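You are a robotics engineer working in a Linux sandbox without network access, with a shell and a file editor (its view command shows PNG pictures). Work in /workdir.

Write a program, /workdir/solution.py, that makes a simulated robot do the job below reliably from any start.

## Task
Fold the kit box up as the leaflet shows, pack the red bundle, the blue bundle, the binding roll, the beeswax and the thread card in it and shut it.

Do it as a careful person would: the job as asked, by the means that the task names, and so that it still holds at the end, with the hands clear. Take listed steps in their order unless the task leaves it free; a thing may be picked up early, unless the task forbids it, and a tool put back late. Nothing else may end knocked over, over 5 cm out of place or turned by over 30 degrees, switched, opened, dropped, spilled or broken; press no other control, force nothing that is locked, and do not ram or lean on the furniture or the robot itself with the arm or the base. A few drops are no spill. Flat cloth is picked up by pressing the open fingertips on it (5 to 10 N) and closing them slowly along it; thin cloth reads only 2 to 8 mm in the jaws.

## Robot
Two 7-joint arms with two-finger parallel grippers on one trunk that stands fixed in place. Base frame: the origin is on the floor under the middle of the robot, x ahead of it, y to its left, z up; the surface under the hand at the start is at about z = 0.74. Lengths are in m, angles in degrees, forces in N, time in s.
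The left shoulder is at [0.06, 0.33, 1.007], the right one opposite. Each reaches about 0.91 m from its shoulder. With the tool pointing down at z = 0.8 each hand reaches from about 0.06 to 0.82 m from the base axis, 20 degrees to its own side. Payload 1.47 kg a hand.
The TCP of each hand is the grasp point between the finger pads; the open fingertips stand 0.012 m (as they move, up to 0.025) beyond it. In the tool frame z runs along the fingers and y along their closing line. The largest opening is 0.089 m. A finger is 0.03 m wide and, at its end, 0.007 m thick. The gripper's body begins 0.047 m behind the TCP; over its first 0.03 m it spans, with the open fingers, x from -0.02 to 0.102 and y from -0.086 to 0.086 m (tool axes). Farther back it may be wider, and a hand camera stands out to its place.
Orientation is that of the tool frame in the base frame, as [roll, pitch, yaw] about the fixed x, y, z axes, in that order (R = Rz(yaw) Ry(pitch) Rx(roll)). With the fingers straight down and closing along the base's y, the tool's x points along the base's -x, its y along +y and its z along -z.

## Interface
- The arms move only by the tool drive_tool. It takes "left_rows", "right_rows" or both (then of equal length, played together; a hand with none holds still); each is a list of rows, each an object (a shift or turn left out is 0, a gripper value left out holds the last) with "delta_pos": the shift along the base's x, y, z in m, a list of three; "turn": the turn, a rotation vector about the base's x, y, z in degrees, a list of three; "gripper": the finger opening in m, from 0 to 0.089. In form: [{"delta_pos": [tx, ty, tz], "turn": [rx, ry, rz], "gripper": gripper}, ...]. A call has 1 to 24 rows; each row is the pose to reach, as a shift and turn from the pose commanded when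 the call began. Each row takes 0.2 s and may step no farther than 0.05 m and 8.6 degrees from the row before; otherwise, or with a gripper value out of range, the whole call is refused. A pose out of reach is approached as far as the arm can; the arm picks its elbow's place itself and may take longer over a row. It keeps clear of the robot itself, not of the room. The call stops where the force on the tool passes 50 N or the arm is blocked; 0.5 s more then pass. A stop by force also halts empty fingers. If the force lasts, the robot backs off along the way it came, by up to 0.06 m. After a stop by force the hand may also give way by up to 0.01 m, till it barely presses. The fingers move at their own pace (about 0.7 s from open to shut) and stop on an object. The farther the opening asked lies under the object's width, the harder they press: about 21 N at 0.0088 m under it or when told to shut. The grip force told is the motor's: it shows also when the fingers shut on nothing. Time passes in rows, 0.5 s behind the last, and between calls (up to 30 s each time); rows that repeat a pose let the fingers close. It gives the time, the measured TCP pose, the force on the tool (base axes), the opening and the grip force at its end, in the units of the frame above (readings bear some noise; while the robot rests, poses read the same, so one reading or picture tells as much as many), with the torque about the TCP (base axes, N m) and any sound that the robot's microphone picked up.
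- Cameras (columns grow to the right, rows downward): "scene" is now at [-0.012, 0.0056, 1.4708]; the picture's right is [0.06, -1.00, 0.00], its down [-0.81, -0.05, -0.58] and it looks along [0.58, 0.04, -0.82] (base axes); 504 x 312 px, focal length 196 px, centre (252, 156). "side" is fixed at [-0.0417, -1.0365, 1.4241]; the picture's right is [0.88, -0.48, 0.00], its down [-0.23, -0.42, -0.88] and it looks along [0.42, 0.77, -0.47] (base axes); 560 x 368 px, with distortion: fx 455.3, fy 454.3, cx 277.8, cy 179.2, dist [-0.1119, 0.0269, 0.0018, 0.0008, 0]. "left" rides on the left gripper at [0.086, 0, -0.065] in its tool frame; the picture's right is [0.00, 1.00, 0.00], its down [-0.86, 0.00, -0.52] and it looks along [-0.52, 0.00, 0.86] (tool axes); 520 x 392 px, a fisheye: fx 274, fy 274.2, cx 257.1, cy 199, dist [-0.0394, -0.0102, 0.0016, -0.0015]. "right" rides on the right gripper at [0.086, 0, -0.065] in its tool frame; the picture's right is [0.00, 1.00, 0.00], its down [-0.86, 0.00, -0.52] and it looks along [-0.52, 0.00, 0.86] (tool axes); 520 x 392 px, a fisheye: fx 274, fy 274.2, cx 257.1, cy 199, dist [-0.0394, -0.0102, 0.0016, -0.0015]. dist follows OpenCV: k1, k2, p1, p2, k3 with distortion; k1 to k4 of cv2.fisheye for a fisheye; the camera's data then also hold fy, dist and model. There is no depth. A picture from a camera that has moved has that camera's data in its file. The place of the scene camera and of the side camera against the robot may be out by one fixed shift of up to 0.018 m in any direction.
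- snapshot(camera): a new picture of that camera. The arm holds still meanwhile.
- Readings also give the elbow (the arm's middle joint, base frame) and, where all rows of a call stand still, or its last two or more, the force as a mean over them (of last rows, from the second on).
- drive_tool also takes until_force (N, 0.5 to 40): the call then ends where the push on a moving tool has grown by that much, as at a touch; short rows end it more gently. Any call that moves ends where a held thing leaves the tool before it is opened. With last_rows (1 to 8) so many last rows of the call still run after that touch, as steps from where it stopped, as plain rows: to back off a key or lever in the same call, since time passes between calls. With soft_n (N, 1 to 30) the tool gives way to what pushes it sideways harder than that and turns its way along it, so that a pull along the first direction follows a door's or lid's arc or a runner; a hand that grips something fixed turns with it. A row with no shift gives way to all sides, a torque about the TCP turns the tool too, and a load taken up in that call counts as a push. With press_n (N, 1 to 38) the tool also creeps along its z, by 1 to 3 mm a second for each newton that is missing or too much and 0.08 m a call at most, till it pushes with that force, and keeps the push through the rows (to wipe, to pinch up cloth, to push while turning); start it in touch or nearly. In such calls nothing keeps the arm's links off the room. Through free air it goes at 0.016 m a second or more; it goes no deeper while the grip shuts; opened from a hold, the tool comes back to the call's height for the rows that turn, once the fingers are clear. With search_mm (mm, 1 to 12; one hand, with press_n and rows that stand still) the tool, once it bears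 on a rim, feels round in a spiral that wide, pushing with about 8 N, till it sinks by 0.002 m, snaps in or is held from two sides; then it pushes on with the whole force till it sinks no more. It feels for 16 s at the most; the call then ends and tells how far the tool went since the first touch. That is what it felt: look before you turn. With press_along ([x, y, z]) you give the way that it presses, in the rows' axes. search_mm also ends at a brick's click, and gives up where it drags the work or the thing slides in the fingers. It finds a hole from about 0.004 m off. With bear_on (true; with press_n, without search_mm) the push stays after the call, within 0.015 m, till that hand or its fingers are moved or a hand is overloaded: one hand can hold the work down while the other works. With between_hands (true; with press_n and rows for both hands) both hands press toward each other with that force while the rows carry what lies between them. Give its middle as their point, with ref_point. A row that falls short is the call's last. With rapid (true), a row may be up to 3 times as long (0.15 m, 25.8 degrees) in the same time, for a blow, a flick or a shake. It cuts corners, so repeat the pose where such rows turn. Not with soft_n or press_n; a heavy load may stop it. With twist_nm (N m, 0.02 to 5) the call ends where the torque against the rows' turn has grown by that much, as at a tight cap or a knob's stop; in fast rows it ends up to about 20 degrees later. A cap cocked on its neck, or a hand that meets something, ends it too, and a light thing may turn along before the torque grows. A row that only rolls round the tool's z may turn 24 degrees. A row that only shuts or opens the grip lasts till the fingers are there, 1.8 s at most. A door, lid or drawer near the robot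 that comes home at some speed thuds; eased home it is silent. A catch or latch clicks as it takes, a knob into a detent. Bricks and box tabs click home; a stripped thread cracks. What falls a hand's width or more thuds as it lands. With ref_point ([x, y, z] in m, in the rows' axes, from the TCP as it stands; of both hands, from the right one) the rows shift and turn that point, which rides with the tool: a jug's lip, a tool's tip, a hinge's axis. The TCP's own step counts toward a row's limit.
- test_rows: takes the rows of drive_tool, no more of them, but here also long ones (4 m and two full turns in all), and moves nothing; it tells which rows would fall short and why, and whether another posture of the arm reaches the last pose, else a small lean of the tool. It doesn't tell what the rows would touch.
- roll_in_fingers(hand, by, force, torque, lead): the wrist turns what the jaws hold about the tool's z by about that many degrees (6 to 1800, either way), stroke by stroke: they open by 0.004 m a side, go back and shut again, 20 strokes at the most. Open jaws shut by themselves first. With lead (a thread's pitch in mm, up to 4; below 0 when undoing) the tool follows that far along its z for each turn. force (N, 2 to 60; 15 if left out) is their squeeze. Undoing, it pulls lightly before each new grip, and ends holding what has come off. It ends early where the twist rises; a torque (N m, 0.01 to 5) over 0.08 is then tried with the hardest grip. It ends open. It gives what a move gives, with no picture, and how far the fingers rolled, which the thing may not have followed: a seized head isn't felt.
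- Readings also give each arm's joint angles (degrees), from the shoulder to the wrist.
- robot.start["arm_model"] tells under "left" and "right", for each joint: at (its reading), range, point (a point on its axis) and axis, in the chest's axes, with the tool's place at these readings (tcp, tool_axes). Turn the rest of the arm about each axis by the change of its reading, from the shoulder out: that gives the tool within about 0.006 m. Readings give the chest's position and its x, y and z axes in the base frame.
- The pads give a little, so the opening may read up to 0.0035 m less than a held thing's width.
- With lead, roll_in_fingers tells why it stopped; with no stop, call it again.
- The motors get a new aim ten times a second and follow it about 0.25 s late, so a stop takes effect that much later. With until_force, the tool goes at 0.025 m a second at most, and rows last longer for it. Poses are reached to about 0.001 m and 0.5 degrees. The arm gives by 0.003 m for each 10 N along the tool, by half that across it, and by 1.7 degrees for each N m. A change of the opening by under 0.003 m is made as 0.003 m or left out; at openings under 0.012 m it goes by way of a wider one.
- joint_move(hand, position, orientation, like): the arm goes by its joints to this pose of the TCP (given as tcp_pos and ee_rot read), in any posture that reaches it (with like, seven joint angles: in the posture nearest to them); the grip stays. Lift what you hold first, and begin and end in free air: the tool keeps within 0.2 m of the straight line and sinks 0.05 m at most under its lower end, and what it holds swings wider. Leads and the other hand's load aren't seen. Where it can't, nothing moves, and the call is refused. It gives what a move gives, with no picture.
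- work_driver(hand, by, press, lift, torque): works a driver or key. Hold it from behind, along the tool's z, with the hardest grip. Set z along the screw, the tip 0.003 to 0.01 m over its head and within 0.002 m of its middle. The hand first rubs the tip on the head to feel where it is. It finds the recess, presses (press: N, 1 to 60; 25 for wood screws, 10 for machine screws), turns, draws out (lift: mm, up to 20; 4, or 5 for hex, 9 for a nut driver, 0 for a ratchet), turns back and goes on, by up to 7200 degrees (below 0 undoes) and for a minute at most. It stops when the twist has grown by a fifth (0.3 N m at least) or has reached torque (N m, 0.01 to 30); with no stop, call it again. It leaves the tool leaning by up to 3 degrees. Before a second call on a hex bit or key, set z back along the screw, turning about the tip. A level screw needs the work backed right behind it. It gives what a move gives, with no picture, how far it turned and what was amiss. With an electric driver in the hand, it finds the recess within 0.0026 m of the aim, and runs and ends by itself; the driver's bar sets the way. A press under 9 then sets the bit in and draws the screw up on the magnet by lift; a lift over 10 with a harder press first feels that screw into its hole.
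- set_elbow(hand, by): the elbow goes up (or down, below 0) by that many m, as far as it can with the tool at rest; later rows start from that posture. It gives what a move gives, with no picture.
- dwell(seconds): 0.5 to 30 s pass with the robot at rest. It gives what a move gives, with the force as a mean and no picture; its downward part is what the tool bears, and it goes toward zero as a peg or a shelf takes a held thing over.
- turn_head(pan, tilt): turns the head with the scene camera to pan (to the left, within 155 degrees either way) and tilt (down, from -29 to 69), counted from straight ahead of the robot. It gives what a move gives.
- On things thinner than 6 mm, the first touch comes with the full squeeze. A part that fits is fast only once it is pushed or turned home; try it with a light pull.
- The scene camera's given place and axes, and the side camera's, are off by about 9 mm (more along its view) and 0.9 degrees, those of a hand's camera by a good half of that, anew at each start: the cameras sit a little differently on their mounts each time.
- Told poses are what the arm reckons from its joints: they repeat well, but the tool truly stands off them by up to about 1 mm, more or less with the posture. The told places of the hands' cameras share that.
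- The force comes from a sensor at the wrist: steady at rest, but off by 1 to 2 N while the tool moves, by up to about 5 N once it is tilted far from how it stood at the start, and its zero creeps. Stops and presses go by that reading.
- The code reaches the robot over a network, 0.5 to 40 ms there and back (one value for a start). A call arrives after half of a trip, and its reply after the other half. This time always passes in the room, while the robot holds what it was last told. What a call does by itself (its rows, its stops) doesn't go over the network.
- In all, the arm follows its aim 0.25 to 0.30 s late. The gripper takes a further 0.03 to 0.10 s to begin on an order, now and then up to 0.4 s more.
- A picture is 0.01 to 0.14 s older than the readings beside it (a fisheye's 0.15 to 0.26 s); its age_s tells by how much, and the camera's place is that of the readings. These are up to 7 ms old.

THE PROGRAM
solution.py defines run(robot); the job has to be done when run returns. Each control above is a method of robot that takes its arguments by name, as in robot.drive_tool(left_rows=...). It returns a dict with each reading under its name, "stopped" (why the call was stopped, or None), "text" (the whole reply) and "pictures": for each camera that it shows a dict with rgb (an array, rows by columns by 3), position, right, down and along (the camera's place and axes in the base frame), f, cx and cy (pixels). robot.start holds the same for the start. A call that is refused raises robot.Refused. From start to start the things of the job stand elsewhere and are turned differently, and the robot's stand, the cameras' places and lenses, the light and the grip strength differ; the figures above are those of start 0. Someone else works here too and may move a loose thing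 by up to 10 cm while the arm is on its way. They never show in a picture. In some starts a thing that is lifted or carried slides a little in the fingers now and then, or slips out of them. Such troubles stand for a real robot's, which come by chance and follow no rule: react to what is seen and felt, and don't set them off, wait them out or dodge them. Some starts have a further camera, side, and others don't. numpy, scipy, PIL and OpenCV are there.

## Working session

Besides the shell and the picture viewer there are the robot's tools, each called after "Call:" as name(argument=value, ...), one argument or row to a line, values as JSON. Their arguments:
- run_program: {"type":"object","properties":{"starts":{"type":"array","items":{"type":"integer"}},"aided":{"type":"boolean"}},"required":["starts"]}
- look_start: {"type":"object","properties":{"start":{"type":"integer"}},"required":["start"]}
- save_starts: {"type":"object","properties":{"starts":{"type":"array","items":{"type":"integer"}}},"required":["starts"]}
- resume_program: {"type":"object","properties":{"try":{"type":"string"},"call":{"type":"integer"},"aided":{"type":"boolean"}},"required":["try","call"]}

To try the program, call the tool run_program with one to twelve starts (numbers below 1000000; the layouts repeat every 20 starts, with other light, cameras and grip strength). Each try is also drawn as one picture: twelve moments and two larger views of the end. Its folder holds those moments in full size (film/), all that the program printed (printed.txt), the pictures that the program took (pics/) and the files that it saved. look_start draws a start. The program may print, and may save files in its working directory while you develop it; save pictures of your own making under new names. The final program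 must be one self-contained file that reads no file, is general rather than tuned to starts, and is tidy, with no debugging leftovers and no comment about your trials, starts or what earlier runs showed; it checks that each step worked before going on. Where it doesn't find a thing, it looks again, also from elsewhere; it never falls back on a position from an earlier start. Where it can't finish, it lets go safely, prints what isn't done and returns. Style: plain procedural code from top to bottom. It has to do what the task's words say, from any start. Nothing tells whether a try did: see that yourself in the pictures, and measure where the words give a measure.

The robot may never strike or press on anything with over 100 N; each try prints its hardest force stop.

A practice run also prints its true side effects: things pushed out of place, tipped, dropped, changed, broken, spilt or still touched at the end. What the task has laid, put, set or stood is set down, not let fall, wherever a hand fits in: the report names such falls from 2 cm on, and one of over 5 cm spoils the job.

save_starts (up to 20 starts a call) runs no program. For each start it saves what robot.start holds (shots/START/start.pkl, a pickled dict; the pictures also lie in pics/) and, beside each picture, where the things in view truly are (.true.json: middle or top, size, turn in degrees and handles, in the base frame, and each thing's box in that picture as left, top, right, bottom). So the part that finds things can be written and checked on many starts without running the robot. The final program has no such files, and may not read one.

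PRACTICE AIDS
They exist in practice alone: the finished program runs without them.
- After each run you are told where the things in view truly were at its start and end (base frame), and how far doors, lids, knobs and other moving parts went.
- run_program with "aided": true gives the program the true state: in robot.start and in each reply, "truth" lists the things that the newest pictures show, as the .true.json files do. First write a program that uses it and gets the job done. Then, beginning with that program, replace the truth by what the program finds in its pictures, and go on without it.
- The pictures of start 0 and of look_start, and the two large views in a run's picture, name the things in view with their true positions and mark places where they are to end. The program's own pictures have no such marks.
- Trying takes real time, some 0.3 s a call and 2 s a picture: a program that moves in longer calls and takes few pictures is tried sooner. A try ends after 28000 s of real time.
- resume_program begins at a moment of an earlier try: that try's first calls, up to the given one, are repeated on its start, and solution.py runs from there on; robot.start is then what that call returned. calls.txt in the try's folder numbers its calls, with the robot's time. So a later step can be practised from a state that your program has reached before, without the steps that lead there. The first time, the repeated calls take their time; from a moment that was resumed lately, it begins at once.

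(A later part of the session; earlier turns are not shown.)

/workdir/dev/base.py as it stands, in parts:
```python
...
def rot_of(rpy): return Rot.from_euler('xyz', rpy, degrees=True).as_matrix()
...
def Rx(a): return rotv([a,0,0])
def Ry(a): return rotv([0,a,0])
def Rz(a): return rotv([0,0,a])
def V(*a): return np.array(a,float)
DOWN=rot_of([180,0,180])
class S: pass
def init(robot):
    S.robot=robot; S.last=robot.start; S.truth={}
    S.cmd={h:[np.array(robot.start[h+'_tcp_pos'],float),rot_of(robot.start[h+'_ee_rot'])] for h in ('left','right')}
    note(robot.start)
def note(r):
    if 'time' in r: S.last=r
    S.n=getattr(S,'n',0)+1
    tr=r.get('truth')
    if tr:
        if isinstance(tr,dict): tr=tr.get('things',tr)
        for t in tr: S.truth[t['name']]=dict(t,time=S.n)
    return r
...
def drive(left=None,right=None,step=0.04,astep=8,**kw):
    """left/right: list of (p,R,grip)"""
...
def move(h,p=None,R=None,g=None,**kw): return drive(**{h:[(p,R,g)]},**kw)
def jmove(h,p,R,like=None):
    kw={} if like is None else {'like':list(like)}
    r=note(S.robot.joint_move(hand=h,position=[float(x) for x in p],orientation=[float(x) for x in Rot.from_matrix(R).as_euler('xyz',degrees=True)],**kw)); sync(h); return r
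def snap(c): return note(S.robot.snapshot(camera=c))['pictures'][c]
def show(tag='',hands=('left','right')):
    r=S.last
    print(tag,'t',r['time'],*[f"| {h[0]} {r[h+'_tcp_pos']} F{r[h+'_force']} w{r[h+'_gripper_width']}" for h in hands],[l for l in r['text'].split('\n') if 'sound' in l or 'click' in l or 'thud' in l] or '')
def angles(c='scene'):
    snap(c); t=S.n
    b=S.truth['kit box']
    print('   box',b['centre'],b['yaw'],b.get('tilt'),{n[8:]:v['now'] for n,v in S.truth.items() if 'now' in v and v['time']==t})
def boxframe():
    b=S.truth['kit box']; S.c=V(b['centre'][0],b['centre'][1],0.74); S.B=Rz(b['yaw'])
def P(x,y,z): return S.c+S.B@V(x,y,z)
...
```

Call:
run_program(
  starts=[10],
  aided=true,
)

```text
start 10: the program ran to its end; ended at 35 s after 28 calls; force stops 0; side effects: kit box is still touched; picture: runs/005_start10/film.png
truly, at the start (base frame, m): kit box middle [0.456, 0.128, 0.741], turned -178.0 degrees; red bundle middle [0.43, 0.529, 0.749], turned 47.0 degrees; kit box inside top [0.456, 0.126, 0.743], turned -178.0 degrees; blue bundle middle [0.575, 0.409, 0.749], turned -71.0 degrees; binding roll middle [0.372, -0.24, 0.75], turned 61.0 degrees; beeswax middle [0.458, -0.32, 0.749], turned 51.0 degrees; thread card middle [0.651, -0.169, 0.748], turned -69.0 degrees; kit box left lid wing middle [0.57, -0.108, 0.741], turned to 0.0 degrees (shut 90.0, open 0.0); kit box lid flap middle [0.468, -0.219, 0.741], turned to 0.0 degrees (shut 90.0, open 0.0); kit box lid middle [0.464, -0.108, 0.741], turned to 0.0 degrees (shut 90.0, open 0.0); kit box left back ear middle [0.575, 0.012, 0.741], turned to 0.0 degrees (shut 90.0, open 0.0); kit box back wall middle [0.46, 0.007, 0.741], turned to -0.0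 degrees (shut 90.0, open 0.0); kit box right front ear middle [0.336, 0.246, 0.741], turned to -0.0 degrees (shut 90.0, open 0.0); kit box front wall middle [0.451, 0.249, 0.741], turned to -0.0 degrees (shut 90.0, open 0.0); kit box wall top middle [0.451, 0.276, 0.741], turned to -0.0 degrees (shut 90.0, open 0.0); kit box inner wall middle [0.45, 0.303, 0.741], turned to 0.0 degrees (shut 90.0, open 0.0)
truly, at the end (base frame, m): kit box middle [0.457, 0.132, 0.741], turned -177.0 degrees; red bundle middle [0.43, 0.529, 0.749], turned 47.0 degrees; kit box inside top [0.457, 0.13, 0.743], turned -177.0 degrees; blue bundle middle [0.575, 0.409, 0.749], turned -71.0 degrees; binding roll middle [0.372, -0.24, 0.75], turned 61.0 degrees; beeswax middle [0.458, -0.32, 0.749], turned 51.0 degrees; thread card middle [0.651, -0.169, 0.748], turned -69.0 degrees; kit box back wall middle [0.463, 0.011, 0.741], turned to 0.0 degrees (shut 90.0, open 0.0); kit box left side middle [0.573, 0.137, 0.742], turned to 0.4 degrees (shut 90.0, open 0.0); kit box left front ear middle [0.567, 0.26, 0.742], turned to -0.0 degrees (shut 90.0, open 0.0); kit box right back ear middle [0.348, 0.006, 0.742], turned to 0.0 degrees (shut 90.0, open 0.0); kit box front wall middle [0.451, 0.252, 0.742], turned to 0.0 degrees (shut 90.0, open 0.0); kit box right side middle [0.342, 0.126, 0.742], turned to 0.0 degrees (shut 90.0, open 0.0); kit box wall top middle [0.45, 0.28, 0.742], turned to -0.0 degrees (shut 90.0, open 0.0); kit box left back ear middle [0.578, 0.017, 0.742], turned to 0.0 degrees (shut 90.0, open 0.0); kit box inner wall middle [0.449, 0.307, 0.742], turned to -0.0 degrees (shut 90.0, open 0.0)
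truly, parts that move: kit box left lid wing turns from 90 (shut) to 0 (open) degrees: 0 at the start, 0 to 0 on the way, 0 at the end; kit box lid flap turns from 90 (shut) to 0 (open) degrees: 0 at the start, 0 to 0 on the way, 0 at the end; kit box lid turns from 90 (shut) to 0 (open) degrees: 0 at the start, 0 to 0 on the way, -0 at the end; kit box left back ear turns from 90 (shut) to 0 (open) degrees: 0 at the start, 0 to 0 on the way, 0 at the end; kit box back wall turns from 90 (shut) to 0 (open) degrees: -0 at the start, -0 to -0 on the way, 0 at the end; kit box right front ear turns from 90 (shut) to 0 (open) degrees: -0 at the start, -0 to -0 on the way, -0 at the end; kit box front wall turns from 90 (shut) to 0 (open) degrees: -0 at the start, -0 to -0 on the way, 0 at the end; kit box wall top turns from 90 (shut) to 0 (open) degrees: -0 at the start, -0 to -0 on the way, -0 at the end
0.4, 0.8] w0.0 
bear t 12.2 | l [0.4995, 0.2996, 1.0002] F[0.1, 0.0, -0.1] w0.0888 | r [0.4396, 0.0581, 0.7695] F[-4.7, -4.5, 19.5] w0.0 
   box [0.458, 0.13, 0.741] -178.0 0 {'left lid wing': 0.0, 'lid': -0.0, 'left back ear': 0.0, 'back wall': 0.0, 'front wall': 0.0, 'right back ear': 0.0, 'right side': 0.0, 'left side': 0.0, 'right lid wing': 0.0}
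[64.7, 33.7, -57.4, 106.5, 32.9, 62.6, 85.6]
table [-0.1455 -0.0494  0.0008] [0.1069 0.1964 0.8   ] 0.0888 [-176.1, 0.0, 92.1]
press [-0.1471 -0.0498  0.0005] [0.2069 0.1929 3.1   ] 0.0892 [-176.3, 0.0, 92.1]
slide [-0.1456 -0.0497  0.0008] [-1.8988  0.0663  3.1   ] 0.0888 [-176.4, 0.0, 92.1]
slide [-0.1422 -0.0494  0.0006] [-1.5026 -0.0476  2.4   ] 0.0888 [-176.3, 0.0, 92.1]
slide [-0.1406 -0.0493  0.0006] [-0.717  -0.4753  4.2   ] 0.0892 [-176.3, 0.0, 92.0]
slide [-0.1398 -0.0495  0.0007] [-4.911  -0.2287  2.6   ] 0.0888 [-176.4, 0.0, 92.1]
slide [-0.1393 -0.0503  0.0004] [-6.503  0.027  1.8  ] 0.0888 [-176.5, 0.1, 92.2]
lift [-0.1382 -0.0514  0.0033] [-5.8453 -1.1967 -0.6   ] 0.0888 [-176.2, 0.0, 92.3]
   box [0.457, 0.131, 0.741] -177.0 0 {'left back ear': 0.0, 'back wall': 0.0, 'front wall': 0.0, 'wall top': -0.0, 'inner wall': -0.0, 'left front ear': 0.0, 'right back ear': 0.0, 'right side': 0.0, 'left side': 2.8}
lift [-0.1374 -0.051   0.0069] [-5.1772 -2.1206 -1.3   ] 0.0888 [-176.1, -0.1, 92.5]
   box [0.457, 0.131, 0.741] -177.0 0 {'left back ear': 0.0, 'back wall': 0.0, 'front wall': 0.0, 'wall top': -0.0, 'inner wall': -0.0, 'left front ear': 0.0, 'right back ear': 0.0, 'right side': 0.0, 'left side': 6.6}
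lift [-0.1339 -0.0493  0.012 ] [0.1104 0.2963 0.4   ] 0.0888 [-176.1, -0.1, 92.0]
   box [0.457, 0.132, 0.741] -177.0 0 {'left back ear': 0.0, 'back wall': 0.0, 'front wall': 0.0, 'wall top': -0.0, 'inner wall': -0.0, 'left front ear': -0.0, 'right back ear': 0.0, 'right side': 0.0, 'left side': 0.4}
lift [-0.126  -0.0494  0.0168] [0.007  0.1999 0.4   ] 0.0888 [-176.1, -0.1, 92.0]
   box [0.457, 0.132, 0.741] -177.0 0 {'left back ear': 0.0, 'back wall': 0.0, 'front wall': 0.0, 'wall top': -0.0, 'inner wall': -0.0, 'left front ear': -0.0, 'right back ear': 0.0, 'right side': 0.0, 'left side': 0.4}
lift [-0.1194 -0.0497  0.0207] [-0.1859  0.4067  0.2   ] 0.0888 [-176.1, -0.1, 92.0]
   box [0.457, 0.132, 0.741] -177.0 0 {'left back ear': 0.0, 'back wall': 0.0, 'front wall': 0.0, 'wall top': -0.0, 'inner wall': -0.0, 'left front ear': -0.0, 'right back ear': 0.0, 'right side': 0.0, 'left side': 0.4}
```

```bash
cd /workdir && cat > dev/e2.py <<'E'
def run(robot):
    init(robot); boxframe()
    Rh=Rx(15)@S.B@Rz(180)@Rz(90)@DOWN
    move('left',[0.5,0.3,1.0])
    jmove('right',P(0.03,0.04,0.12),Rh)
    move('right',P(0.03,0.04,0.04),None,0.0)
    drive(right=[(None,None,0.0)]*2)
    move('right',P(0.03,0.04,0.0),until_force=3)
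    drive(right=[(None,None,None)]*5,press_n=25,press_along=[0,0,-1],bear_on=True); show('bear')
    angles(); boxframe()
    R=S.B@Ry(-3)@Rz(180)@Rz(-90)@DOWN
    Y=-0.04
    jmove('left',P(-0.11,Y,0.12),R); print(S.last['left_joint angles'])
    ty=R[:,1]*np.sign(R[:,1]@S.B[:,0]); tz=R[:,2]
    off=-ty*0.0444+tz*0.012     # pad's tip edge from TCP
    def pos(): return S.B.T@(np.array(S.last['left_tcp_pos'])+off-S.c)
    def sh(tag): print(tag, pos(), S.B.T@S.last.get('left_mean force',S.last['left_force']), S.last['left_gripper_width'],S.last['left_ee_rot'])
    def ang():
        snap('left'); print('   side',S.truth['kit box left side']['now'],S.truth['kit box left front ear']['now'],S.truth['kit box']['centre'],S.truth['kit box']['tilt'])
    move('left',P(-0.145,Y,0.008)-off,R)
    move('left',P(-0.145,Y,-0.01)-off,R,until_force=3); sh('table')
    drive(left=[(None,None,None)]*3,press_n=3,press_along=[0,0,-1]); sh('press')
    move('left',S.cmd['left'][0]+S.B@V(0.012,0,-0.001),until_force=8); sh('edge')
    drive(left=[(None,None,None)]*3,press_n=12,press_along=list(S.B[:,0])); sh('press')
    p=S.cmd['left'][0]; L=0.048
    arc=lambda a: S.B@V(L-L*np.cos(np.radians(a)),0,L*np.sin(np.radians(a)))
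    drive(left=[(p+arc(a),None,None) for a in np.arange(4,46,4)],press_n=12,press_along=list(S.B@V(np.cos(0.35),0,-np.sin(0.35)))); sh('lift')
    ang()
    move('left',S.cmd['left'][0]+S.B@V(-0.03,0,0.0)); ang()
    # push with the pad, tip low
    for amax in (60,90,110,130):
        a0=S.truth['kit box left side']['now']
        def at(a):
            a=np.radians(a); 
            if a<np.pi/2: return P(-0.0915-L*np.cos(a)-0.0015*np.sin(a),Y,max(0.002,L*np.sin(a)-0.012))-off
            return P(-0.0915-0.036*np.cos(a)-0.0015*np.sin(a),Y,0.036*np.sin(a))-off
        drive(left=[(P(-0.148,Y,pos()[2])-off,None,None),(P(-0.148,Y,max(0.002,L*np.sin(np.radians(a0))-0.012))-off,None,None)])
        drive(left=[(at(a),None,None) for a in np.linspace(a0,amax,12)]+[(None,None,None)]*3); sh('pushed'); ang()
        drive(left=[(P(-0.148,Y,0.05)-off,None,None)]); ang()
        note(robot.dwell(seconds=10)); ang()
E
cat dev/base.py dev/e2.py > solution.py
```

```text
(no output)
```

Call:
run_program(
  starts=[10],
  aided=true,
)

```text
start 10: the program ran to its end; ended at 93 s after 45 calls; force stops 0; side effects: kit box is still touched; picture: runs/006_start10/film.png
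truly, at the start (base frame, m): kit box middle [0.456, 0.128, 0.741], turned -178.0 degrees; red bundle middle [0.43, 0.529, 0.749], turned 47.0 degrees; kit box inside top [0.456, 0.126, 0.743], turned -178.0 degrees; blue bundle middle [0.575, 0.409, 0.749], turned -71.0 degrees; binding roll middle [0.372, -0.24, 0.75], turned 61.0 degrees; beeswax middle [0.458, -0.32, 0.749], turned 51.0 degrees; thread card middle [0.651, -0.169, 0.748], turned -69.0 degrees; kit box left lid wing middle [0.57, -0.108, 0.741], turned to 0.0 degrees (shut 90.0, open 0.0); kit box lid flap middle [0.468, -0.219, 0.741], turned to 0.0 degrees (shut 90.0, open 0.0); kit box lid middle [0.464, -0.108, 0.741], turned to 0.0 degrees (shut 90.0, open 0.0); kit box left back ear middle [0.575, 0.012, 0.741], turned to 0.0 degrees (shut 90.0, open 0.0); kit box back wall middle [0.46, 0.007, 0.741], turned to -0.0 degrees (shut 90.0, open 0.0); kit box right front ear middle [0.336, 0.246, 0.741], turned to -0.0 degrees (shut 90.0, open 0.0); kit box front wall middle [0.451, 0.249, 0.741], turned to -0.0 degrees (shut 90.0, open 0.0); kit box wall top middle [0.451, 0.276, 0.741], turned to -0.0 degrees (shut 90.0, open 0.0); kit box inner wall middle [0.45, 0.303, 0.741], turned to 0.0 degrees (shut 90.0, open 0.0)
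truly, at the end (base frame, m): kit box middle [0.456, 0.133, 0.741], turned -176.0 degrees; red bundle middle [0.43, 0.529, 0.749], turned 47.0 degrees; kit box inside top [0.457, 0.131, 0.743], turned -176.0 degrees; blue bundle middle [0.575, 0.409, 0.749], turned -71.0 degrees; binding roll middle [0.372, -0.24, 0.75], turned 61.0 degrees; beeswax middle [0.458, -0.32, 0.749], turned 51.0 degrees; thread card middle [0.651, -0.169, 0.748], turned -69.0 degrees; kit box left side middle [0.572, 0.142, 0.742], turned to 0.0 degrees (shut 90.0, open 0.0); kit box back wall middle [0.466, 0.013, 0.741], turned to 0.0 degrees (shut 90.0, open 0.0); kit box right side middle [0.341, 0.124, 0.742], turned to 0.0 degrees (shut 90.0, open 0.0); kit box left front ear middle [0.562, 0.264, 0.742], turned to 0.0 degrees (shut 90.0, open 0.0); kit box right back ear middle [0.351, 0.004, 0.742], turned to 0.0 degrees (shut 90.0, open 0.0); kit box front wall middle [0.447, 0.253, 0.742], turned to -0.0 degrees (shut 90.0, open 0.0); kit box left back ear middle [0.581, 0.022, 0.742], turned to 0.0 degrees (shut 90.0, open 0.0); kit box wall top middle [0.445, 0.281, 0.742], turned to 0.0 degrees (shut 90.0, open 0.0); kit box right front ear middle [0.332, 0.246, 0.742], turned to 0.0 degrees (shut 90.0, open 0.0)
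truly, parts that move: kit box left lid wing turns from 90 (shut) to 0 (open) degrees: 0 at the start, 0 to 0 on the way, 0 at the end; kit box lid flap turns from 90 (shut) to 0 (open) degrees: 0 at the start, 0 to 0 on the way, 0 at the end; kit box lid turns from 90 (shut) to 0 (open) degrees: 0 at the start, 0 to 0 on the way, -0 at the end; kit box left back ear turns from 90 (shut) to 0 (open) degrees: 0 at the start, 0 to 0 on the way, 0 at the end; kit box back wall turns from 90 (shut) to 0 (open) degrees: -0 at the start, -0 to -0 on the way, 0 at the end; kit box right front ear turns from 90 (shut) to 0 (open) degrees: -0 at the start, -0 to -0 on the way, 0 at the end; kit box front wall turns from 90 (shut) to 0 (open) degrees: -0 at the start, -0 to -0 on the way, -0 at the end; kit box wall top turns from 90 (shut) to 0 (open) degrees: -0 at the start, -0 to -0 on the way, 0 at the end
bear t 12.2 | l [0.4994, 0.2995, 1.0003] F[0.2, 0.0, 0.0] w0.0888 | r [0.4286, 0.0881, 0.7694] F[-7.1, -6.4, 25.2] w0.0 
   box [0.457, 0.129, 0.741] -178.0 0 {'lid': -0.0, 'left back ear': 0.0, 'back wall': 0.0, 'right front ear': 0.0, 'front wall': 0.0, 'wall top': -0.0, 'right side': 0.0, 'right back ear': 0.0, 'left side': 0.0}
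[52.6, 25.4, -40.1, 108.0, 20.5, 56.7, 94.9]
table [-0.1453 -0.0409  0.0008] [ 0.0999 -0.0035  1.    ] 0.0888 [-177.0, 0.0, 92.0]
press [-0.1458 -0.0409  0.0004] [ 0.0695 -0.3026  2.33  ] 0.0892 [-177.2, 0.0, 92.0]
edge [-0.1401 -0.0401  0.0005] [ 0.1824 -0.5067  2.7   ] 0.0892 [-177.4, 0.0, 92.3]
press [-0.1371 -0.0419  0.002 ] [-8.3668 -0.9086  0.69  ] 0.0892 [-177.6, -0.2, 92.6]
lift [-0.0881 -0.0397  0.0218] [-0.2069 -0.1929  0.    ] 0.0888 [-176.9, -0.3, 91.9]
   side 0.1 0.0 [0.454, 0.131, 0.741] 0
   side 0.1 0.0 [0.454, 0.131, 0.741] 0
pushed [-0.1177 -0.0402  0.0295] [-0.2042  0.4574  0.09  ] 0.0888 [-176.8, -0.3, 91.9]
   side 0.1 0.0 [0.455, 0.132, 0.741] 0
   side 0.1 0.0 [0.455, 0.132, 0.741] 0
   side 0.0 0.0 [0.455, 0.132, 0.741] 0
pushed [-0.0934 -0.0399  0.036 ] [-0.1043  0.1637  0.42  ] 0.0888 [-176.8, -0.3, 91.9]
   side 0.0 0.0 [0.455, 0.132, 0.741] 0
   side 0.0 0.0 [0.455, 0.132, 0.741] 0
   side 0.0 0.0 [0.456, 0.132, 0.741] 0
pushed [-0.0811 -0.0399  0.0338] [0.0052 0.1499 0.26  ] 0.0888 [-176.8, -0.3, 92.0]
   side 0.0 0.0 [0.456, 0.133, 0.741] 0
   side 0.0 0.0 [0.456, 0.133, 0.741] 0
   side 0.0 0.0 [0.456, 0.133, 0.741] 0
pushed [-0.0701 -0.0402  0.0274] [-0.0768  0.0927  0.37  ] 0.0888 [-176.8, -0.3, 92.0]
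   side 0.0 0.0 [0.456, 0.133, 0.741] 0
   side 0.0 0.0 [0.456, 0.133, 0.741] 0
   side 0.0 0.0 [0.456, 0.133, 0.741] 0
```

```bash
cd /workdir && cat $(ls -d runs/* | tail -1)/printed.txt | cut -c1-220 | head -24
```

```text
bear t 12.2 | l [0.4994, 0.2995, 1.0003] F[0.2, 0.0, 0.0] w0.0888 | r [0.4286, 0.0881, 0.7694] F[-7.1, -6.4, 25.2] w0.0 
   box [0.457, 0.129, 0.741] -178.0 0 {'lid': -0.0, 'left back ear': 0.0, 'back wall': 0.0, 'right front ear': 0.0, 'front wall': 0.0, 'wall top': -0.0, 'right side': 0.0, 'right back ear': 0.0, 'left side': 0.0}
[52.6, 25.4, -40.1, 108.0, 20.5, 56.7, 94.9]
table [-0.1453 -0.0409  0.0008] [ 0.0999 -0.0035  1.    ] 0.0888 [-177.0, 0.0, 92.0]
press [-0.1458 -0.0409  0.0004] [ 0.0695 -0.3026  2.33  ] 0.0892 [-177.2, 0.0, 92.0]
edge [-0.1401 -0.0401  0.0005] [ 0.1824 -0.5067  2.7   ] 0.0892 [-177.4, 0.0, 92.3]
press [-0.1371 -0.0419  0.002 ] [-8.3668 -0.9086  0.69  ] 0.0892 [-177.6, -0.2, 92.6]
lift [-0.0881 -0.0397  0.0218] [-0.2069 -0.1929  0.    ] 0.0888 [-176.9, -0.3, 91.9]
   side 0.1 0.0 [0.454, 0.131, 0.741] 0
   side 0.1 0.0 [0.454, 0.131, 0.741] 0
pushed [-0.1177 -0.0402  0.0295] [-0.2042  0.4574  0.09  ] 0.0888 [-176.8, -0.3, 91.9]
   side 0.1 0.0 [0.455, 0.132, 0.741] 0
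   side 0.1 0.0 [0.455, 0.132, 0.741] 0
   side 0.0 0.0 [0.455, 0.132, 0.741] 0
pushed [-0.0934 -0.0399  0.036 ] [-0.1043  0.1637  0.42  ] 0.0888 [-176.8, -0.3, 91.9]
   side 0.0 0.0 [0.455, 0.132, 0.741] 0
   side 0.0 0.0 [0.455, 0.132, 0.741] 0
   side 0.0 0.0 [0.456, 0.132, 0.741] 0
pushed [-0.0811 -0.0399  0.0338] [0.0052 0.1499 0.26  ] 0.0888 [-176.8, -0.3, 92.0]
   side 0.0 0.0 [0.456, 0.133, 0.741] 0
   side 0.0 0.0 [0.456, 0.133, 0.741] 0
   side 0.0 0.0 [0.456, 0.133, 0.741] 0
pushed [-0.0701 -0.0402  0.0274] [-0.0768  0.0927  0.37  ] 0.0888 [-176.8, -0.3, 92.0]
   side 0.0 0.0 [0.456, 0.133, 0.741] 0
```

```bash
cd /workdir && cat > dev/e2.py <<'E'
def run(robot):
    init(robot); boxframe()
    Rh=Ry(-12)@DOWN
    move('left',[0.5,0.35,1.0])
    move('right',P(0.08,0.0,0.12),Rh,0.0)
    move('right',P(0.08,0.0,0.035),None,0.0)
    move('right',P(0.08,0.0,0.0),until_force=3)
    drive(right=[(None,None,None)]*5,press_n=25,press_along=[0,0,-1],bear_on=True); show('bear')
    angles(); boxframe()
    R=S.B@Ry(-4)@Rz(180)@Rz(-90)@DOWN
    Y=0.0
    jmove('left',P(-0.11,Y,0.12),R); print(S.last['left_joint angles'])
    ty=R[:,1]*np.sign(R[:,1]@S.B[:,0]); tz=R[:,2]
    off=-ty*0.0444+tz*0.012     # pad's tip edge from TCP
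    offt=R.T@off
    def pos(): return S.B.T@(np.array(S.last['left_tcp_pos'])+rot_of(S.last['left_ee_rot'])@offt-S.c)
    def sh(tag): print(tag, pos(), S.B.T@S.last.get('left_mean force',S.last['left_force']), S.last['left_gripper_width'],S.last['left_ee_rot'])
    def ang():
        snap('left'); print('   side',S.truth['kit box left side']['now'],S.truth['kit box left front ear']['now'],S.truth['kit box']['centre'],S.truth['kit box']['tilt'])
    move('left',P(-0.145,Y,0.006)-off,R)
    move('left',P(-0.145,Y,-0.01)-off,R,until_force=3); sh('table')
    move('left',S.cmd['left'][0]+V(0,0,-0.002)); sh('down')
    for k in range(8):
        move('left',S.cmd['left'][0]+S.B@V(0.002,0,0)); sh('slide')
        if (S.B.T@S.last['left_force'])[0]<-13: break
    p=S.cmd['left'][0]; L=0.048
    arc=lambda a: S.B@V(L-L*np.cos(np.radians(a)),0,L*np.sin(np.radians(a)))
    for a in (4,8,12,16,20,25,30,35,40,45):
        drive(left=[(p+arc(a),None,None)]); sh('lift')
        if a in (8,16,25,35,45): ang()
    move('left',S.cmd['left'][0]+S.B@V(-0.03,0,0.0)); ang()
    # push with the pad, tip low
    for amax in (60,90,110,130):
        a0=S.truth['kit box left side']['now']
        if a0<5: return
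        def at(a):
            a=np.radians(a); 
            if a<np.pi/2: return P(-0.0915-L*np.cos(a)-0.0015*np.sin(a),Y,max(0.002,L*np.sin(a)-0.012))-off
            return P(-0.0915-0.036*np.cos(a)-0.0015*np.sin(a),Y,0.036*np.sin(a))-off
        drive(left=[(P(-0.148,Y,pos()[2])-off,None,None),(P(-0.148,Y,max(0.002,L*np.sin(np.radians(a0))-0.012))-off,None,None)])
        drive(left=[(at(a),None,None) for a in np.linspace(a0,amax,12)]+[(None,None,None)]*3); sh('pushed'); ang()
        drive(left=[(P(-0.148,Y,0.05)-off,None,None)]); ang()
        note(robot.dwell(seconds=10)); ang()
E
cat dev/base.py dev/e2.py > solution.py
cat > dev/p.sh <<'E'
#!/bin/bash
cat $(ls -d /workdir/runs/* | tail -1)/printed.txt | cut -c1-${2:-220} | head -${1:-100}
E
chmod +x dev/p.sh
```

```text
(no output)
```

Call:
run_program(
  starts=[10],
  aided=true,
)

```text
start 10: the program ran to its end; ended at 98 s after 63 calls; force stops 0; side effects: kit box is still touched; picture: runs/007_start10/film.png
truly, at the start (base frame, m): kit box middle [0.456, 0.128, 0.741], turned -178.0 degrees; red bundle middle [0.43, 0.529, 0.749], turned 47.0 degrees; kit box inside top [0.456, 0.126, 0.743], turned -178.0 degrees; blue bundle middle [0.575, 0.409, 0.749], turned -71.0 degrees; binding roll middle [0.372, -0.24, 0.75], turned 61.0 degrees; beeswax middle [0.458, -0.32, 0.749], turned 51.0 degrees; thread card middle [0.651, -0.169, 0.748], turned -69.0 degrees; kit box left lid wing middle [0.57, -0.108, 0.741], turned to 0.0 degrees (shut 90.0, open 0.0); kit box lid flap middle [0.468, -0.219, 0.741], turned to 0.0 degrees (shut 90.0, open 0.0); kit box lid middle [0.464, -0.108, 0.741], turned to 0.0 degrees (shut 90.0, open 0.0); kit box left back ear middle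 [0.575, 0.012, 0.741], turned to 0.0 degrees (shut 90.0, open 0.0); kit box back wall middle [0.46, 0.007, 0.741], turned to -0.0 degrees (shut 90.0, open 0.0); kit box right front ear middle [0.336, 0.246, 0.741], turned to -0.0 degrees (shut 90.0, open 0.0); kit box front wall middle [0.451, 0.249, 0.741], turned to -0.0 degrees (shut 90.0, open 0.0); kit box wall top middle [0.451, 0.276, 0.741], turned to -0.0 degrees (shut 90.0, open 0.0); kit box inner wall middle [0.45, 0.303, 0.741], turned to 0.0 degrees (shut 90.0, open 0.0)
truly, at the end (base frame, m): kit box middle [0.454, 0.135, 0.741], turned -177.0 degrees; red bundle middle [0.43, 0.529, 0.749], turned 47.0 degrees; kit box inside top [0.454, 0.133, 0.743], turned -177.0 degrees; blue bundle middle [0.575, 0.409, 0.749], turned -71.0 degrees; binding roll middle [0.371, -0.24, 0.75], turned 62.0 degrees; beeswax middle [0.458, -0.32, 0.749], turned 51.0 degrees; thread card middle [0.651, -0.169, 0.748], turned -69.0 degrees; kit box left side middle [0.558, 0.14, 0.762], turned to 57.7 degrees (shut 90.0, open 0.0); kit box right side middle [0.339, 0.129, 0.742], turned to 1.4 degrees (shut 90.0, open 0.0); kit box left back ear middle [0.564, 0.02, 0.762], turned to -0.1 degrees (shut 90.0, open 0.0); kit box right back ear middle [0.345, 0.009, 0.742], turned to 0.1 degrees (shut 90.0, open 0.0); kit box right front ear middle [0.332, 0.251, 0.742], turned to 0.0 degrees (shut 90.0, open 0.0); kit box left front ear middle [0.552, 0.263, 0.762], turned to -0.1 degrees (shut 90.0, open 0.0); kit box back wall middle [0.46, 0.014, 0.741], turned to 0.0 degrees (shut 90.0, open 0.0); kit box front wall middle [0.448, 0.256, 0.742], turned to 0.6 degrees (shut 90.0, open 0.0); kit box wall top middle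 [0.447, 0.283, 0.742], turned to -0.0 degrees (shut 90.0, open 0.0)
truly, parts that move: kit box left lid wing turns from 90 (shut) to 0 (open) degrees: 0 at the start, 0 to 0 on the way, 0 at the end; kit box lid flap turns from 90 (shut) to 0 (open) degrees: 0 at the start, 0 to 0 on the way, 0 at the end; kit box lid turns from 90 (shut) to 0 (open) degrees: 0 at the start, 0 to 0 on the way, 0 at the end; kit box left back ear turns from 90 (shut) to 0 (open) degrees: 0 at the start, -0.1 to 0 on the way, -0.1 at the end; kit box back wall turns from 90 (shut) to 0 (open) degrees: -0 at the start, -0 to 1.7 on the way, 0 at the end; kit box right front ear turns from 90 (shut) to 0 (open) degrees: -0 at the start, -0 to -0 on the way, 0 at the end; kit box front wall turns from 90 (shut) to 0 (open) degrees: -0 at the start, -0 to 1 on the way, 0.6 at the end; kit box wall top turns from 90 (shut) to 0 (open) degrees: -0 at the start, -0 to -0 on the way, -0 at the end
[-176.4, 0.1, 92.3]
slide [-0.141  -0.      0.0008] [-1.8954  0.1662  3.3   ] 0.0888 [-176.4, 0.1, 92.3]
slide [-0.1405 -0.0002  0.001 ] [-5.851   1.5051  0.8   ] 0.0888 [-176.5, 0.1, 92.2]
slide [-0.1404 -0.0004  0.001 ] [-8.7597  1.3065  0.9   ] 0.0892 [-176.6, 0.2, 92.3]
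slide [-0.1388 -0.0013  0.0017] [-9.9044  0.0457  0.4   ] 0.0892 [-176.7, 0.2, 92.4]
slide [-0.1386 -0.0014  0.0019] [-12.4029   0.1329  -0.2   ] 0.0892 [-176.8, 0.2, 92.4]
slide [-0.1366 -0.002   0.0022] [-12.4204  -0.3668   0.7   ] 0.0892 [-176.8, 0.2, 92.5]
lift [-0.1362 -0.0019  0.0051] [-12.0206  -0.3807  -0.5   ] 0.0892 [-176.7, 0.1, 92.5]
lift [-0.136  -0.0019  0.0082] [-12.4239  -0.4667  -0.4   ] 0.0892 [-176.7, 0.1, 92.5]
   side 4.0 0.0 [0.453, 0.132, 0.743] 1
lift [-0.1357 -0.0023  0.0121] [-13.0165  -0.2459  -0.2   ] 0.0892 [-176.9, 0.1, 92.5]
lift [-0.1354 -0.002   0.0157] [-12.9305  -0.6491   0.    ] 0.0892 [-176.9, 0.1, 92.5]
   side 5.1 0.0 [0.453, 0.132, 0.746] 3
lift [-0.1346 -0.0023  0.0189] [-14.5051   0.1063   0.3   ] 0.0892 [-177.0, 0.1, 92.4]
lift [-0.1341 -0.0022  0.0238] [-15.7393  -0.8512   0.7   ] 0.0892 [-177.1, 0.1, 92.5]
   side 7.7 0.0 [0.452, 0.132, 0.748] 4
lift [-0.133  -0.0027  0.028 ] [-16.8037   0.1866   0.7   ] 0.0892 [-177.3, 0.1, 92.5]
lift [-0.1317 -0.0027  0.032 ] [-18.8374  -0.743    1.2   ] 0.0892 [-177.4, 0.2, 92.6]
   side 12.2 0.0 [0.451, 0.132, 0.75] 5
lift [-0.13   -0.0027  0.0369] [-18.6061   0.1494   2.3   ] 0.0892 [-177.6, 0.2, 92.5]
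lift [-0.1151  0.0005  0.0324] [-0.1929  0.2069  0.1   ] 0.0888 [-175.9, 0.1, 92.2]
   side 10.2 -0.1 [0.452, 0.132, 0.741] 0
   side 10.2 -0.1 [0.452, 0.132, 0.741] 0
pushed [-0.1169 -0.0003  0.0291] [-0.034   0.1713  0.23  ] 0.0888 [-175.9, 0.1, 92.3]
   side 11.6 -0.1 [0.452, 0.133, 0.741] 0
   side 11.6 -0.1 [0.452, 0.133, 0.741] 0
   side 11.6 -0.1 [0.453, 0.133, 0.741] 0
pushed [-0.0962 -0.0013  0.0371] [-4.4753 -0.0739  2.28  ] 0.0888 [-176.3, 0.2, 92.4]
   side 81.5 -0.1 [0.453, 0.134, 0.741] 0
   side 40.0 -0.1 [0.453, 0.134, 0.741] 0
   side 40.0 -0.1 [0.453, 0.134, 0.741] 0
pushed [-0.0835 -0.0005  0.0365] [-4.6796  0.0934  3.29  ] 0.0892 [-176.5, 0.3, 92.4]
   side 100.8 -0.1 [0.453, 0.134, 0.741] 0
   side 50.3 -0.1 [0.453, 0.134, 0.741] 0
   side 50.3 -0.1 [0.454, 0.135, 0.741] 0
pushed [-0.077  -0.0003  0.034 ] [-13.4775   0.8809   8.79  ] 0.0892 [-175.2, 0.5, 92.4]
   side 112.4 -0.1 [0.454, 0.135, 0.741] 0
   side 57.7 -0.1 [0.454, 0.135, 0.741] 0
   side 57.7 -0.1 [0.454, 0.135, 0.741] 0
```

```bash
cd /workdir && dev/p.sh 26
```

```text
bear t 8.8 | l [0.4995, 0.3494, 1.0001] F[0.0, -0.2, 0.0] w0.0888 | r [0.3771, 0.1255, 0.7694] F[-3.4, -9.9, 24.9] w0.0 
   box [0.456, 0.129, 0.741] -178.0 0 {'left back ear': 0.0, 'back wall': 0.0, 'right front ear': 0.0, 'front wall': 0.0, 'wall top': -0.0, 'inner wall': -0.0, 'right side': 0.0, 'right back ear': 0.0, 'left side': -0.0}
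[68.4, 37.6, -57.9, 102.2, 36.0, 65.0, 89.3]
table [-0.1449  0.0008  0.0011] [0.5102 0.2824 1.3   ] 0.0888 [-176.2, 0.0, 91.8]
down [-0.1462  0.0002  0.0007] [0.0523 1.4991 2.8   ] 0.0892 [-176.3, 0.2, 92.1]
slide [-0.1455  0.0004  0.001 ] [-0.7821  0.5276  4.5   ] 0.0888 [-176.4, 0.1, 92.2]
slide [-0.1431 -0.      0.0008] [-1.6885  0.3591  2.9   ] 0.0888 [-176.4, 0.1, 92.3]
slide [-0.141  -0.      0.0008] [-1.8954  0.1662  3.3   ] 0.0888 [-176.4, 0.1, 92.3]
slide [-0.1405 -0.0002  0.001 ] [-5.851   1.5051  0.8   ] 0.0888 [-176.5, 0.1, 92.2]
slide [-0.1404 -0.0004  0.001 ] [-8.7597  1.3065  0.9   ] 0.0892 [-176.6, 0.2, 92.3]
slide [-0.1388 -0.0013  0.0017] [-9.9044  0.0457  0.4   ] 0.0892 [-176.7, 0.2, 92.4]
slide [-0.1386 -0.0014  0.0019] [-12.4029   0.1329  -0.2   ] 0.0892 [-176.8, 0.2, 92.4]
slide [-0.1366 -0.002   0.0022] [-12.4204  -0.3668   0.7   ] 0.0892 [-176.8, 0.2, 92.5]
lift [-0.1362 -0.0019  0.0051] [-12.0206  -0.3807  -0.5   ] 0.0892 [-176.7, 0.1, 92.5]
lift [-0.136  -0.0019  0.0082] [-12.4239  -0.4667  -0.4   ] 0.0892 [-176.7, 0.1, 92.5]
   side 4.0 0.0 [0.453, 0.132, 0.743] 1
lift [-0.1357 -0.0023  0.0121] [-13.0165  -0.2459  -0.2   ] 0.0892 [-176.9, 0.1, 92.5]
lift [-0.1354 -0.002   0.0157] [-12.9305  -0.6491   0.    ] 0.0892 [-176.9, 0.1, 92.5]
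   side 5.1 0.0 [0.453, 0.132, 0.746] 3
lift [-0.1346 -0.0023  0.0189] [-14.5051   0.1063   0.3   ] 0.0892 [-177.0, 0.1, 92.4]
lift [-0.1341 -0.0022  0.0238] [-15.7393  -0.8512   0.7   ] 0.0892 [-177.1, 0.1, 92.5]
   side 7.7 0.0 [0.452, 0.132, 0.748] 4
lift [-0.133  -0.0027  0.028 ] [-16.8037   0.1866   0.7   ] 0.0892 [-177.3, 0.1, 92.5]
lift [-0.1317 -0.0027  0.032 ] [-18.8374  -0.743    1.2   ] 0.0892 [-177.4, 0.2, 92.6]
   side 12.2 0.0 [0.451, 0.132, 0.75] 5
lift [-0.13   -0.0027  0.0369] [-18.6061   0.1494   2.3   ] 0.0892 [-177.6, 0.2, 92.5]
```

```bash
cd /workdir && cat > dev/e2.py <<'E'
def run(robot):
    init(robot); boxframe()
    Rh=Ry(-15)@DOWN
    move('left',[0.5,0.35,1.0])
    move('right',P(0.045,0.0,0.12),Rh,0.0)
    move('right',P(0.045,0.0,0.035),None,0.0)
    move('right',P(0.045,0.0,0.0),until_force=3)
    drive(right=[(None,None,None)]*5,press_n=25,press_along=[0,0,-1],bear_on=True); show('bear')
    angles(); boxframe()
    R=S.B@Ry(-4)@Rz(180)@Rz(-90)@DOWN
    Y=0.0
    jmove('left',P(-0.11,Y,0.12),R); print(S.last['left_joint angles'])
    ty=R[:,1]*np.sign(R[:,1]@S.B[:,0]); tz=R[:,2]
    off=-ty*0.0444+tz*0.012     # pad's tip edge from TCP
    offt=R.T@off
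    def pos(): return S.B.T@(np.array(S.last['left_tcp_pos'])+rot_of(S.last['left_ee_rot'])@offt-S.c)
    def sh(tag): print(tag, pos(), S.B.T@S.last.get('left_mean force',S.last['left_force']))
    def ang(c='left'):
        snap(c); print('   side',*[S.truth['kit box '+n]['now'] for n in ('left side','left front ear','left back ear','front wall','back wall')],S.truth['kit box']['centre'],S.truth['kit box']['tilt'])
    move('left',P(-0.145,Y,0.006)-off,R)
    move('left',P(-0.145,Y,-0.01)-off,R,until_force=3)
    move('left',S.cmd['left'][0]+V(0,0,-0.003))
    for k in range(8):
        move('left',S.cmd['left'][0]+S.B@V(0.002,0,0))
        if (S.B.T@S.last['left_force'])[0]<-10: break
    sh('slide')
    p=S.cmd['left'][0]; L=0.048
    arc=lambda a: S.B@V(L-L*np.cos(np.radians(a)),0,L*np.sin(np.radians(a)))
    for a in (5,10,15,20,25,30,40,50):
        drive(left=[(p+arc(a),None,None)]); sh('lift'); ang()
    move('left',S.cmd['left'][0]+S.B@V(-0.03,0,0.0)); ang()
    for amax,hold in ((100,0),(100,0),(100,0),(100,25),(100,25),(115,0),(130,0),(150,0)):
        a0=S.truth['kit box left side']['now']
        if a0<5: return
        def at(a):
            a=np.radians(a); 
            if a<np.pi/2: return P(-0.0915-L*np.cos(a)-0.0015*np.sin(a),Y,max(0.002,L*np.sin(a)-0.012))-off
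            return P(-0.0915-0.036*np.cos(a)-0.0015*np.sin(a),Y,0.036*np.sin(a))-off
        drive(left=[(P(-0.148,Y,pos()[2])-off,None,None),(P(-0.148,Y,max(0.002,L*np.sin(np.radians(a0))-0.012))-off,None,None)])
        drive(left=[(at(a),None,None) for a in np.linspace(a0,amax,12)]+[(None,None,None)]*3); sh('pushed'); ang()
        if hold: note(robot.dwell(seconds=hold)); sh('held'); ang()
        drive(left=[(P(-0.148,Y,0.05)-off,None,None)]); ang()
E
cat dev/base.py dev/e2.py > solution.py
```

```text
(no output)
```

Call:
run_program(
  starts=[10],
  aided=true,
)

```text
start 10: the program ran to its end; ended at 30 s after 34 calls; force stops 0; side effects: kit box is still touched; picture: runs/008_start10/film.png
truly, at the start (base frame, m): kit box middle [0.456, 0.128, 0.741], turned -178.0 degrees; red bundle middle [0.43, 0.529, 0.749], turned 47.0 degrees; kit box inside top [0.456, 0.126, 0.743], turned -178.0 degrees; blue bundle middle [0.575, 0.409, 0.749], turned -71.0 degrees; binding roll middle [0.372, -0.24, 0.75], turned 61.0 degrees; beeswax middle [0.458, -0.32, 0.749], turned 51.0 degrees; thread card middle [0.651, -0.169, 0.748], turned -69.0 degrees; kit box left lid wing middle [0.57, -0.108, 0.741], turned to 0.0 degrees (shut 90.0, open 0.0); kit box lid flap middle [0.468, -0.219, 0.741], turned to 0.0 degrees (shut 90.0, open 0.0); kit box lid middle [0.464, -0.108, 0.741], turned to 0.0 degrees (shut 90.0, open 0.0); kit box left back ear middle [0.575, 0.012, 0.741], turned to 0.0 degrees (shut 90.0, open 0.0); kit box back wall middle [0.46, 0.007, 0.741], turned to -0.0 degrees (shut 90.0, open 0.0); kit box right front ear middle [0.336, 0.246, 0.741], turned to -0.0 degrees (shut 90.0, open 0.0); kit box front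 wall middle [0.451, 0.249, 0.741], turned to -0.0 degrees (shut 90.0, open 0.0); kit box wall top middle [0.451, 0.276, 0.741], turned to -0.0 degrees (shut 90.0, open 0.0); kit box inner wall middle [0.45, 0.303, 0.741], turned to 0.0 degrees (shut 90.0, open 0.0)
truly, at the end (base frame, m): kit box middle [0.456, 0.131, 0.741], turned -178.0 degrees; red bundle middle [0.43, 0.529, 0.749], turned 47.0 degrees; kit box inside top [0.456, 0.13, 0.743], turned -178.0 degrees; blue bundle middle [0.575, 0.409, 0.749], turned -71.0 degrees; binding roll middle [0.372, -0.24, 0.75], turned 61.0 degrees; beeswax middle [0.458, -0.32, 0.749], turned 51.0 degrees; thread card middle [0.651, -0.169, 0.748], turned -69.0 degrees; kit box left side middle [0.572, 0.136, 0.742], turned to 0.1 degrees (shut 90.0, open 0.0); kit box right side middle [0.34, 0.127, 0.742], turned to 0.0 degrees (shut 90.0, open 0.0); kit box left back ear middle [0.576, 0.016, 0.742], turned to 0.0 degrees (shut 90.0, open 0.0); kit box back wall middle [0.461, 0.011, 0.741], turned to 0.0 degrees (shut 90.0, open 0.0); kit box front wall middle [0.451, 0.252, 0.742], turned to 0.0 degrees (shut 90.0, open 0.0); kit box left front ear middle [0.567, 0.258, 0.742], turned to -0.0 degrees (shut 90.0, open 0.0); kit box right back ear middle [0.345, 0.007, 0.742], turned to 0.0 degrees (shut 90.0, open 0.0); kit box right front ear middle [0.336, 0.249, 0.742], turned to 0.0 degrees (shut 90.0, open 0.0); kit box wall top middle [0.45, 0.279, 0.742], turned to 0.0 degrees (shut 90.0, open 0.0)
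truly, parts that move: kit box left lid wing turns from 90 (shut) to 0 (open) degrees: 0 at the start, 0 to 0 on the way, 0 at the end; kit box lid flap turns from 90 (shut) to 0 (open) degrees: 0 at the start, 0 to 0 on the way, 0 at the end; kit box lid turns from 90 (shut) to 0 (open) degrees: 0 at the start, 0 to 0 on the way, 0 at the end; kit box left back ear turns from 90 (shut) to 0 (open) degrees: 0 at the start, 0 to 0 on the way, 0 at the end; kit box back wall turns from 90 (shut) to 0 (open) degrees: -0 at the start, -0 to -0 on the way, 0 at the end; kit box right front ear turns from 90 (shut) to 0 (open) degrees: -0 at the start, -0 to -0 on the way, 0 at the end; kit box front wall turns from 90 (shut) to 0 (open) degrees: -0 at the start, -0 to -0 on the way, 0 at the end; kit box wall top turns from 90 (shut) to 0 (open) degrees: -0 at the start, -0 to -0 on the way, 0 at the end
bear t 8.8 | l [0.4993, 0.3492, 1.0002] F[-0.2, -0.1, 0.3] w0.0888 | r [0.4125, 0.1271, 0.7699] F[-4.9, -10.6, 27.2] w0.0 
   box [0.457, 0.129, 0.741] -178.0 0 {'left back ear': 0.0, 'back wall': 0.0, 'right front ear': 0.0, 'front wall': 0.0, 'wall top': -0.0, 'inner wall': -0.0, 'right side': 0.0, 'right back ear': 0.0, 'left side': 0.0}
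[59.1, 30.7, -44.9, 103.1, 26.1, 60.5, 95.5]
slide [-0.1393 -0.0007  0.001 ] [-10.0624   1.2519   0.1   ]
lift [-0.1385 -0.0011  0.0042] [-10.704    0.0736  -0.6   ]
   side 4.1 0.0 0.0 0.0 0.0 [0.457, 0.13, 0.741] 0
lift [-0.138  -0.0013  0.0082] [-10.2937   0.3595  -1.2   ]
   side 8.7 0.0 0.0 0.0 0.0 [0.456, 0.131, 0.741] 0
lift [-0.1369 -0.002   0.0117] [-9.815  -0.2576 -2.1   ]
   side 12.9 0.0 0.0 0.0 0.0 [0.456, 0.131, 0.741] 0
lift [-0.1305 -0.001   0.0143] [-0.2893  0.3103  0.4   ]
   side 0.1 -0.0 0.0 0.0 0.0 [0.456, 0.131, 0.741] 0
lift [-0.1282 -0.0002  0.018 ] [ 0.3928 -0.2138  0.3   ]
   side 0.1 -0.0 0.0 0.0 0.0 [0.456, 0.131, 0.741] 0
lift [-0.1266 -0.0001  0.022 ] [0.1104 0.2963 0.2   ]
   side 0.1 -0.0 0.0 0.0 0.0 [0.456, 0.131, 0.741] 0
lift [-0.1216 -0.0007  0.0289] [0.1034 0.0964 0.    ]
   side 0.1 -0.0 0.0 0.0 0.0 [0.456, 0.131, 0.741] 0
lift [-0.1157 -0.0004  0.0346] [0.007  0.1999 0.1   ]
   side 0.1 -0.0 0.0 0.0 0.0 [0.456, 0.131, 0.741] 0
   side 0.1 -0.0 0.0 0.0 0.0 [0.456, 0.131, 0.741] 0
```

```bash
cd /workdir && dev/p.sh 26
```

```text
bear t 8.8 | l [0.4993, 0.3492, 1.0002] F[-0.2, -0.1, 0.3] w0.0888 | r [0.4125, 0.1271, 0.7699] F[-4.9, -10.6, 27.2] w0.0 
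   box [0.457, 0.129, 0.741] -178.0 0 {'left back ear': 0.0, 'back wall': 0.0, 'right front ear': 0.0, 'front wall': 0.0, 'wall top': -0.0, 'inner wall': -0.0, 'right side': 0.0, 'right back ear': 0.0, 'left side': 0.0}
[59.1, 30.7, -44.9, 103.1, 26.1, 60.5, 95.5]
slide [-0.1393 -0.0007  0.001 ] [-10.0624   1.2519   0.1   ]
lift [-0.1385 -0.0011  0.0042] [-10.704    0.0736  -0.6   ]
   side 4.1 0.0 0.0 0.0 0.0 [0.457, 0.13, 0.741] 0
lift [-0.138  -0.0013  0.0082] [-10.2937   0.3595  -1.2   ]
   side 8.7 0.0 0.0 0.0 0.0 [0.456, 0.131, 0.741] 0
lift [-0.1369 -0.002   0.0117] [-9.815  -0.2576 -2.1   ]
   side 12.9 0.0 0.0 0.0 0.0 [0.456, 0.131, 0.741] 0
lift [-0.1305 -0.001   0.0143] [-0.2893  0.3103  0.4   ]
   side 0.1 -0.0 0.0 0.0 0.0 [0.456, 0.131, 0.741] 0
lift [-0.1282 -0.0002  0.018 ] [ 0.3928 -0.2138  0.3   ]
   side 0.1 -0.0 0.0 0.0 0.0 [0.456, 0.131, 0.741] 0
lift [-0.1266 -0.0001  0.022 ] [0.1104 0.2963 0.2   ]
   side 0.1 -0.0 0.0 0.0 0.0 [0.456, 0.131, 0.741] 0
lift [-0.1216 -0.0007  0.0289] [0.1034 0.0964 0.    ]
   side 0.1 -0.0 0.0 0.0 0.0 [0.456, 0.131, 0.741] 0
lift [-0.1157 -0.0004  0.0346] [0.007  0.1999 0.1   ]
   side 0.1 -0.0 0.0 0.0 0.0 [0.456, 0.131, 0.741] 0
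   side 0.1 -0.0 0.0 0.0 0.0 [0.456, 0.131, 0.741] 0
```

```bash
cd /workdir && sed -i 's/\[0\]<-10: break/[0]<-17: break/; s/for k in range(8):/for k in range(14):/; s/press_n=25/press_n=30/; s/for a in (5,10,15,20,25,30,40,50)/for a in (10,15,20,25,30,40,50,60)/' dev/e2.py && cat dev/base.py dev/e2.py > solution.py
```

```text
(no output)
```

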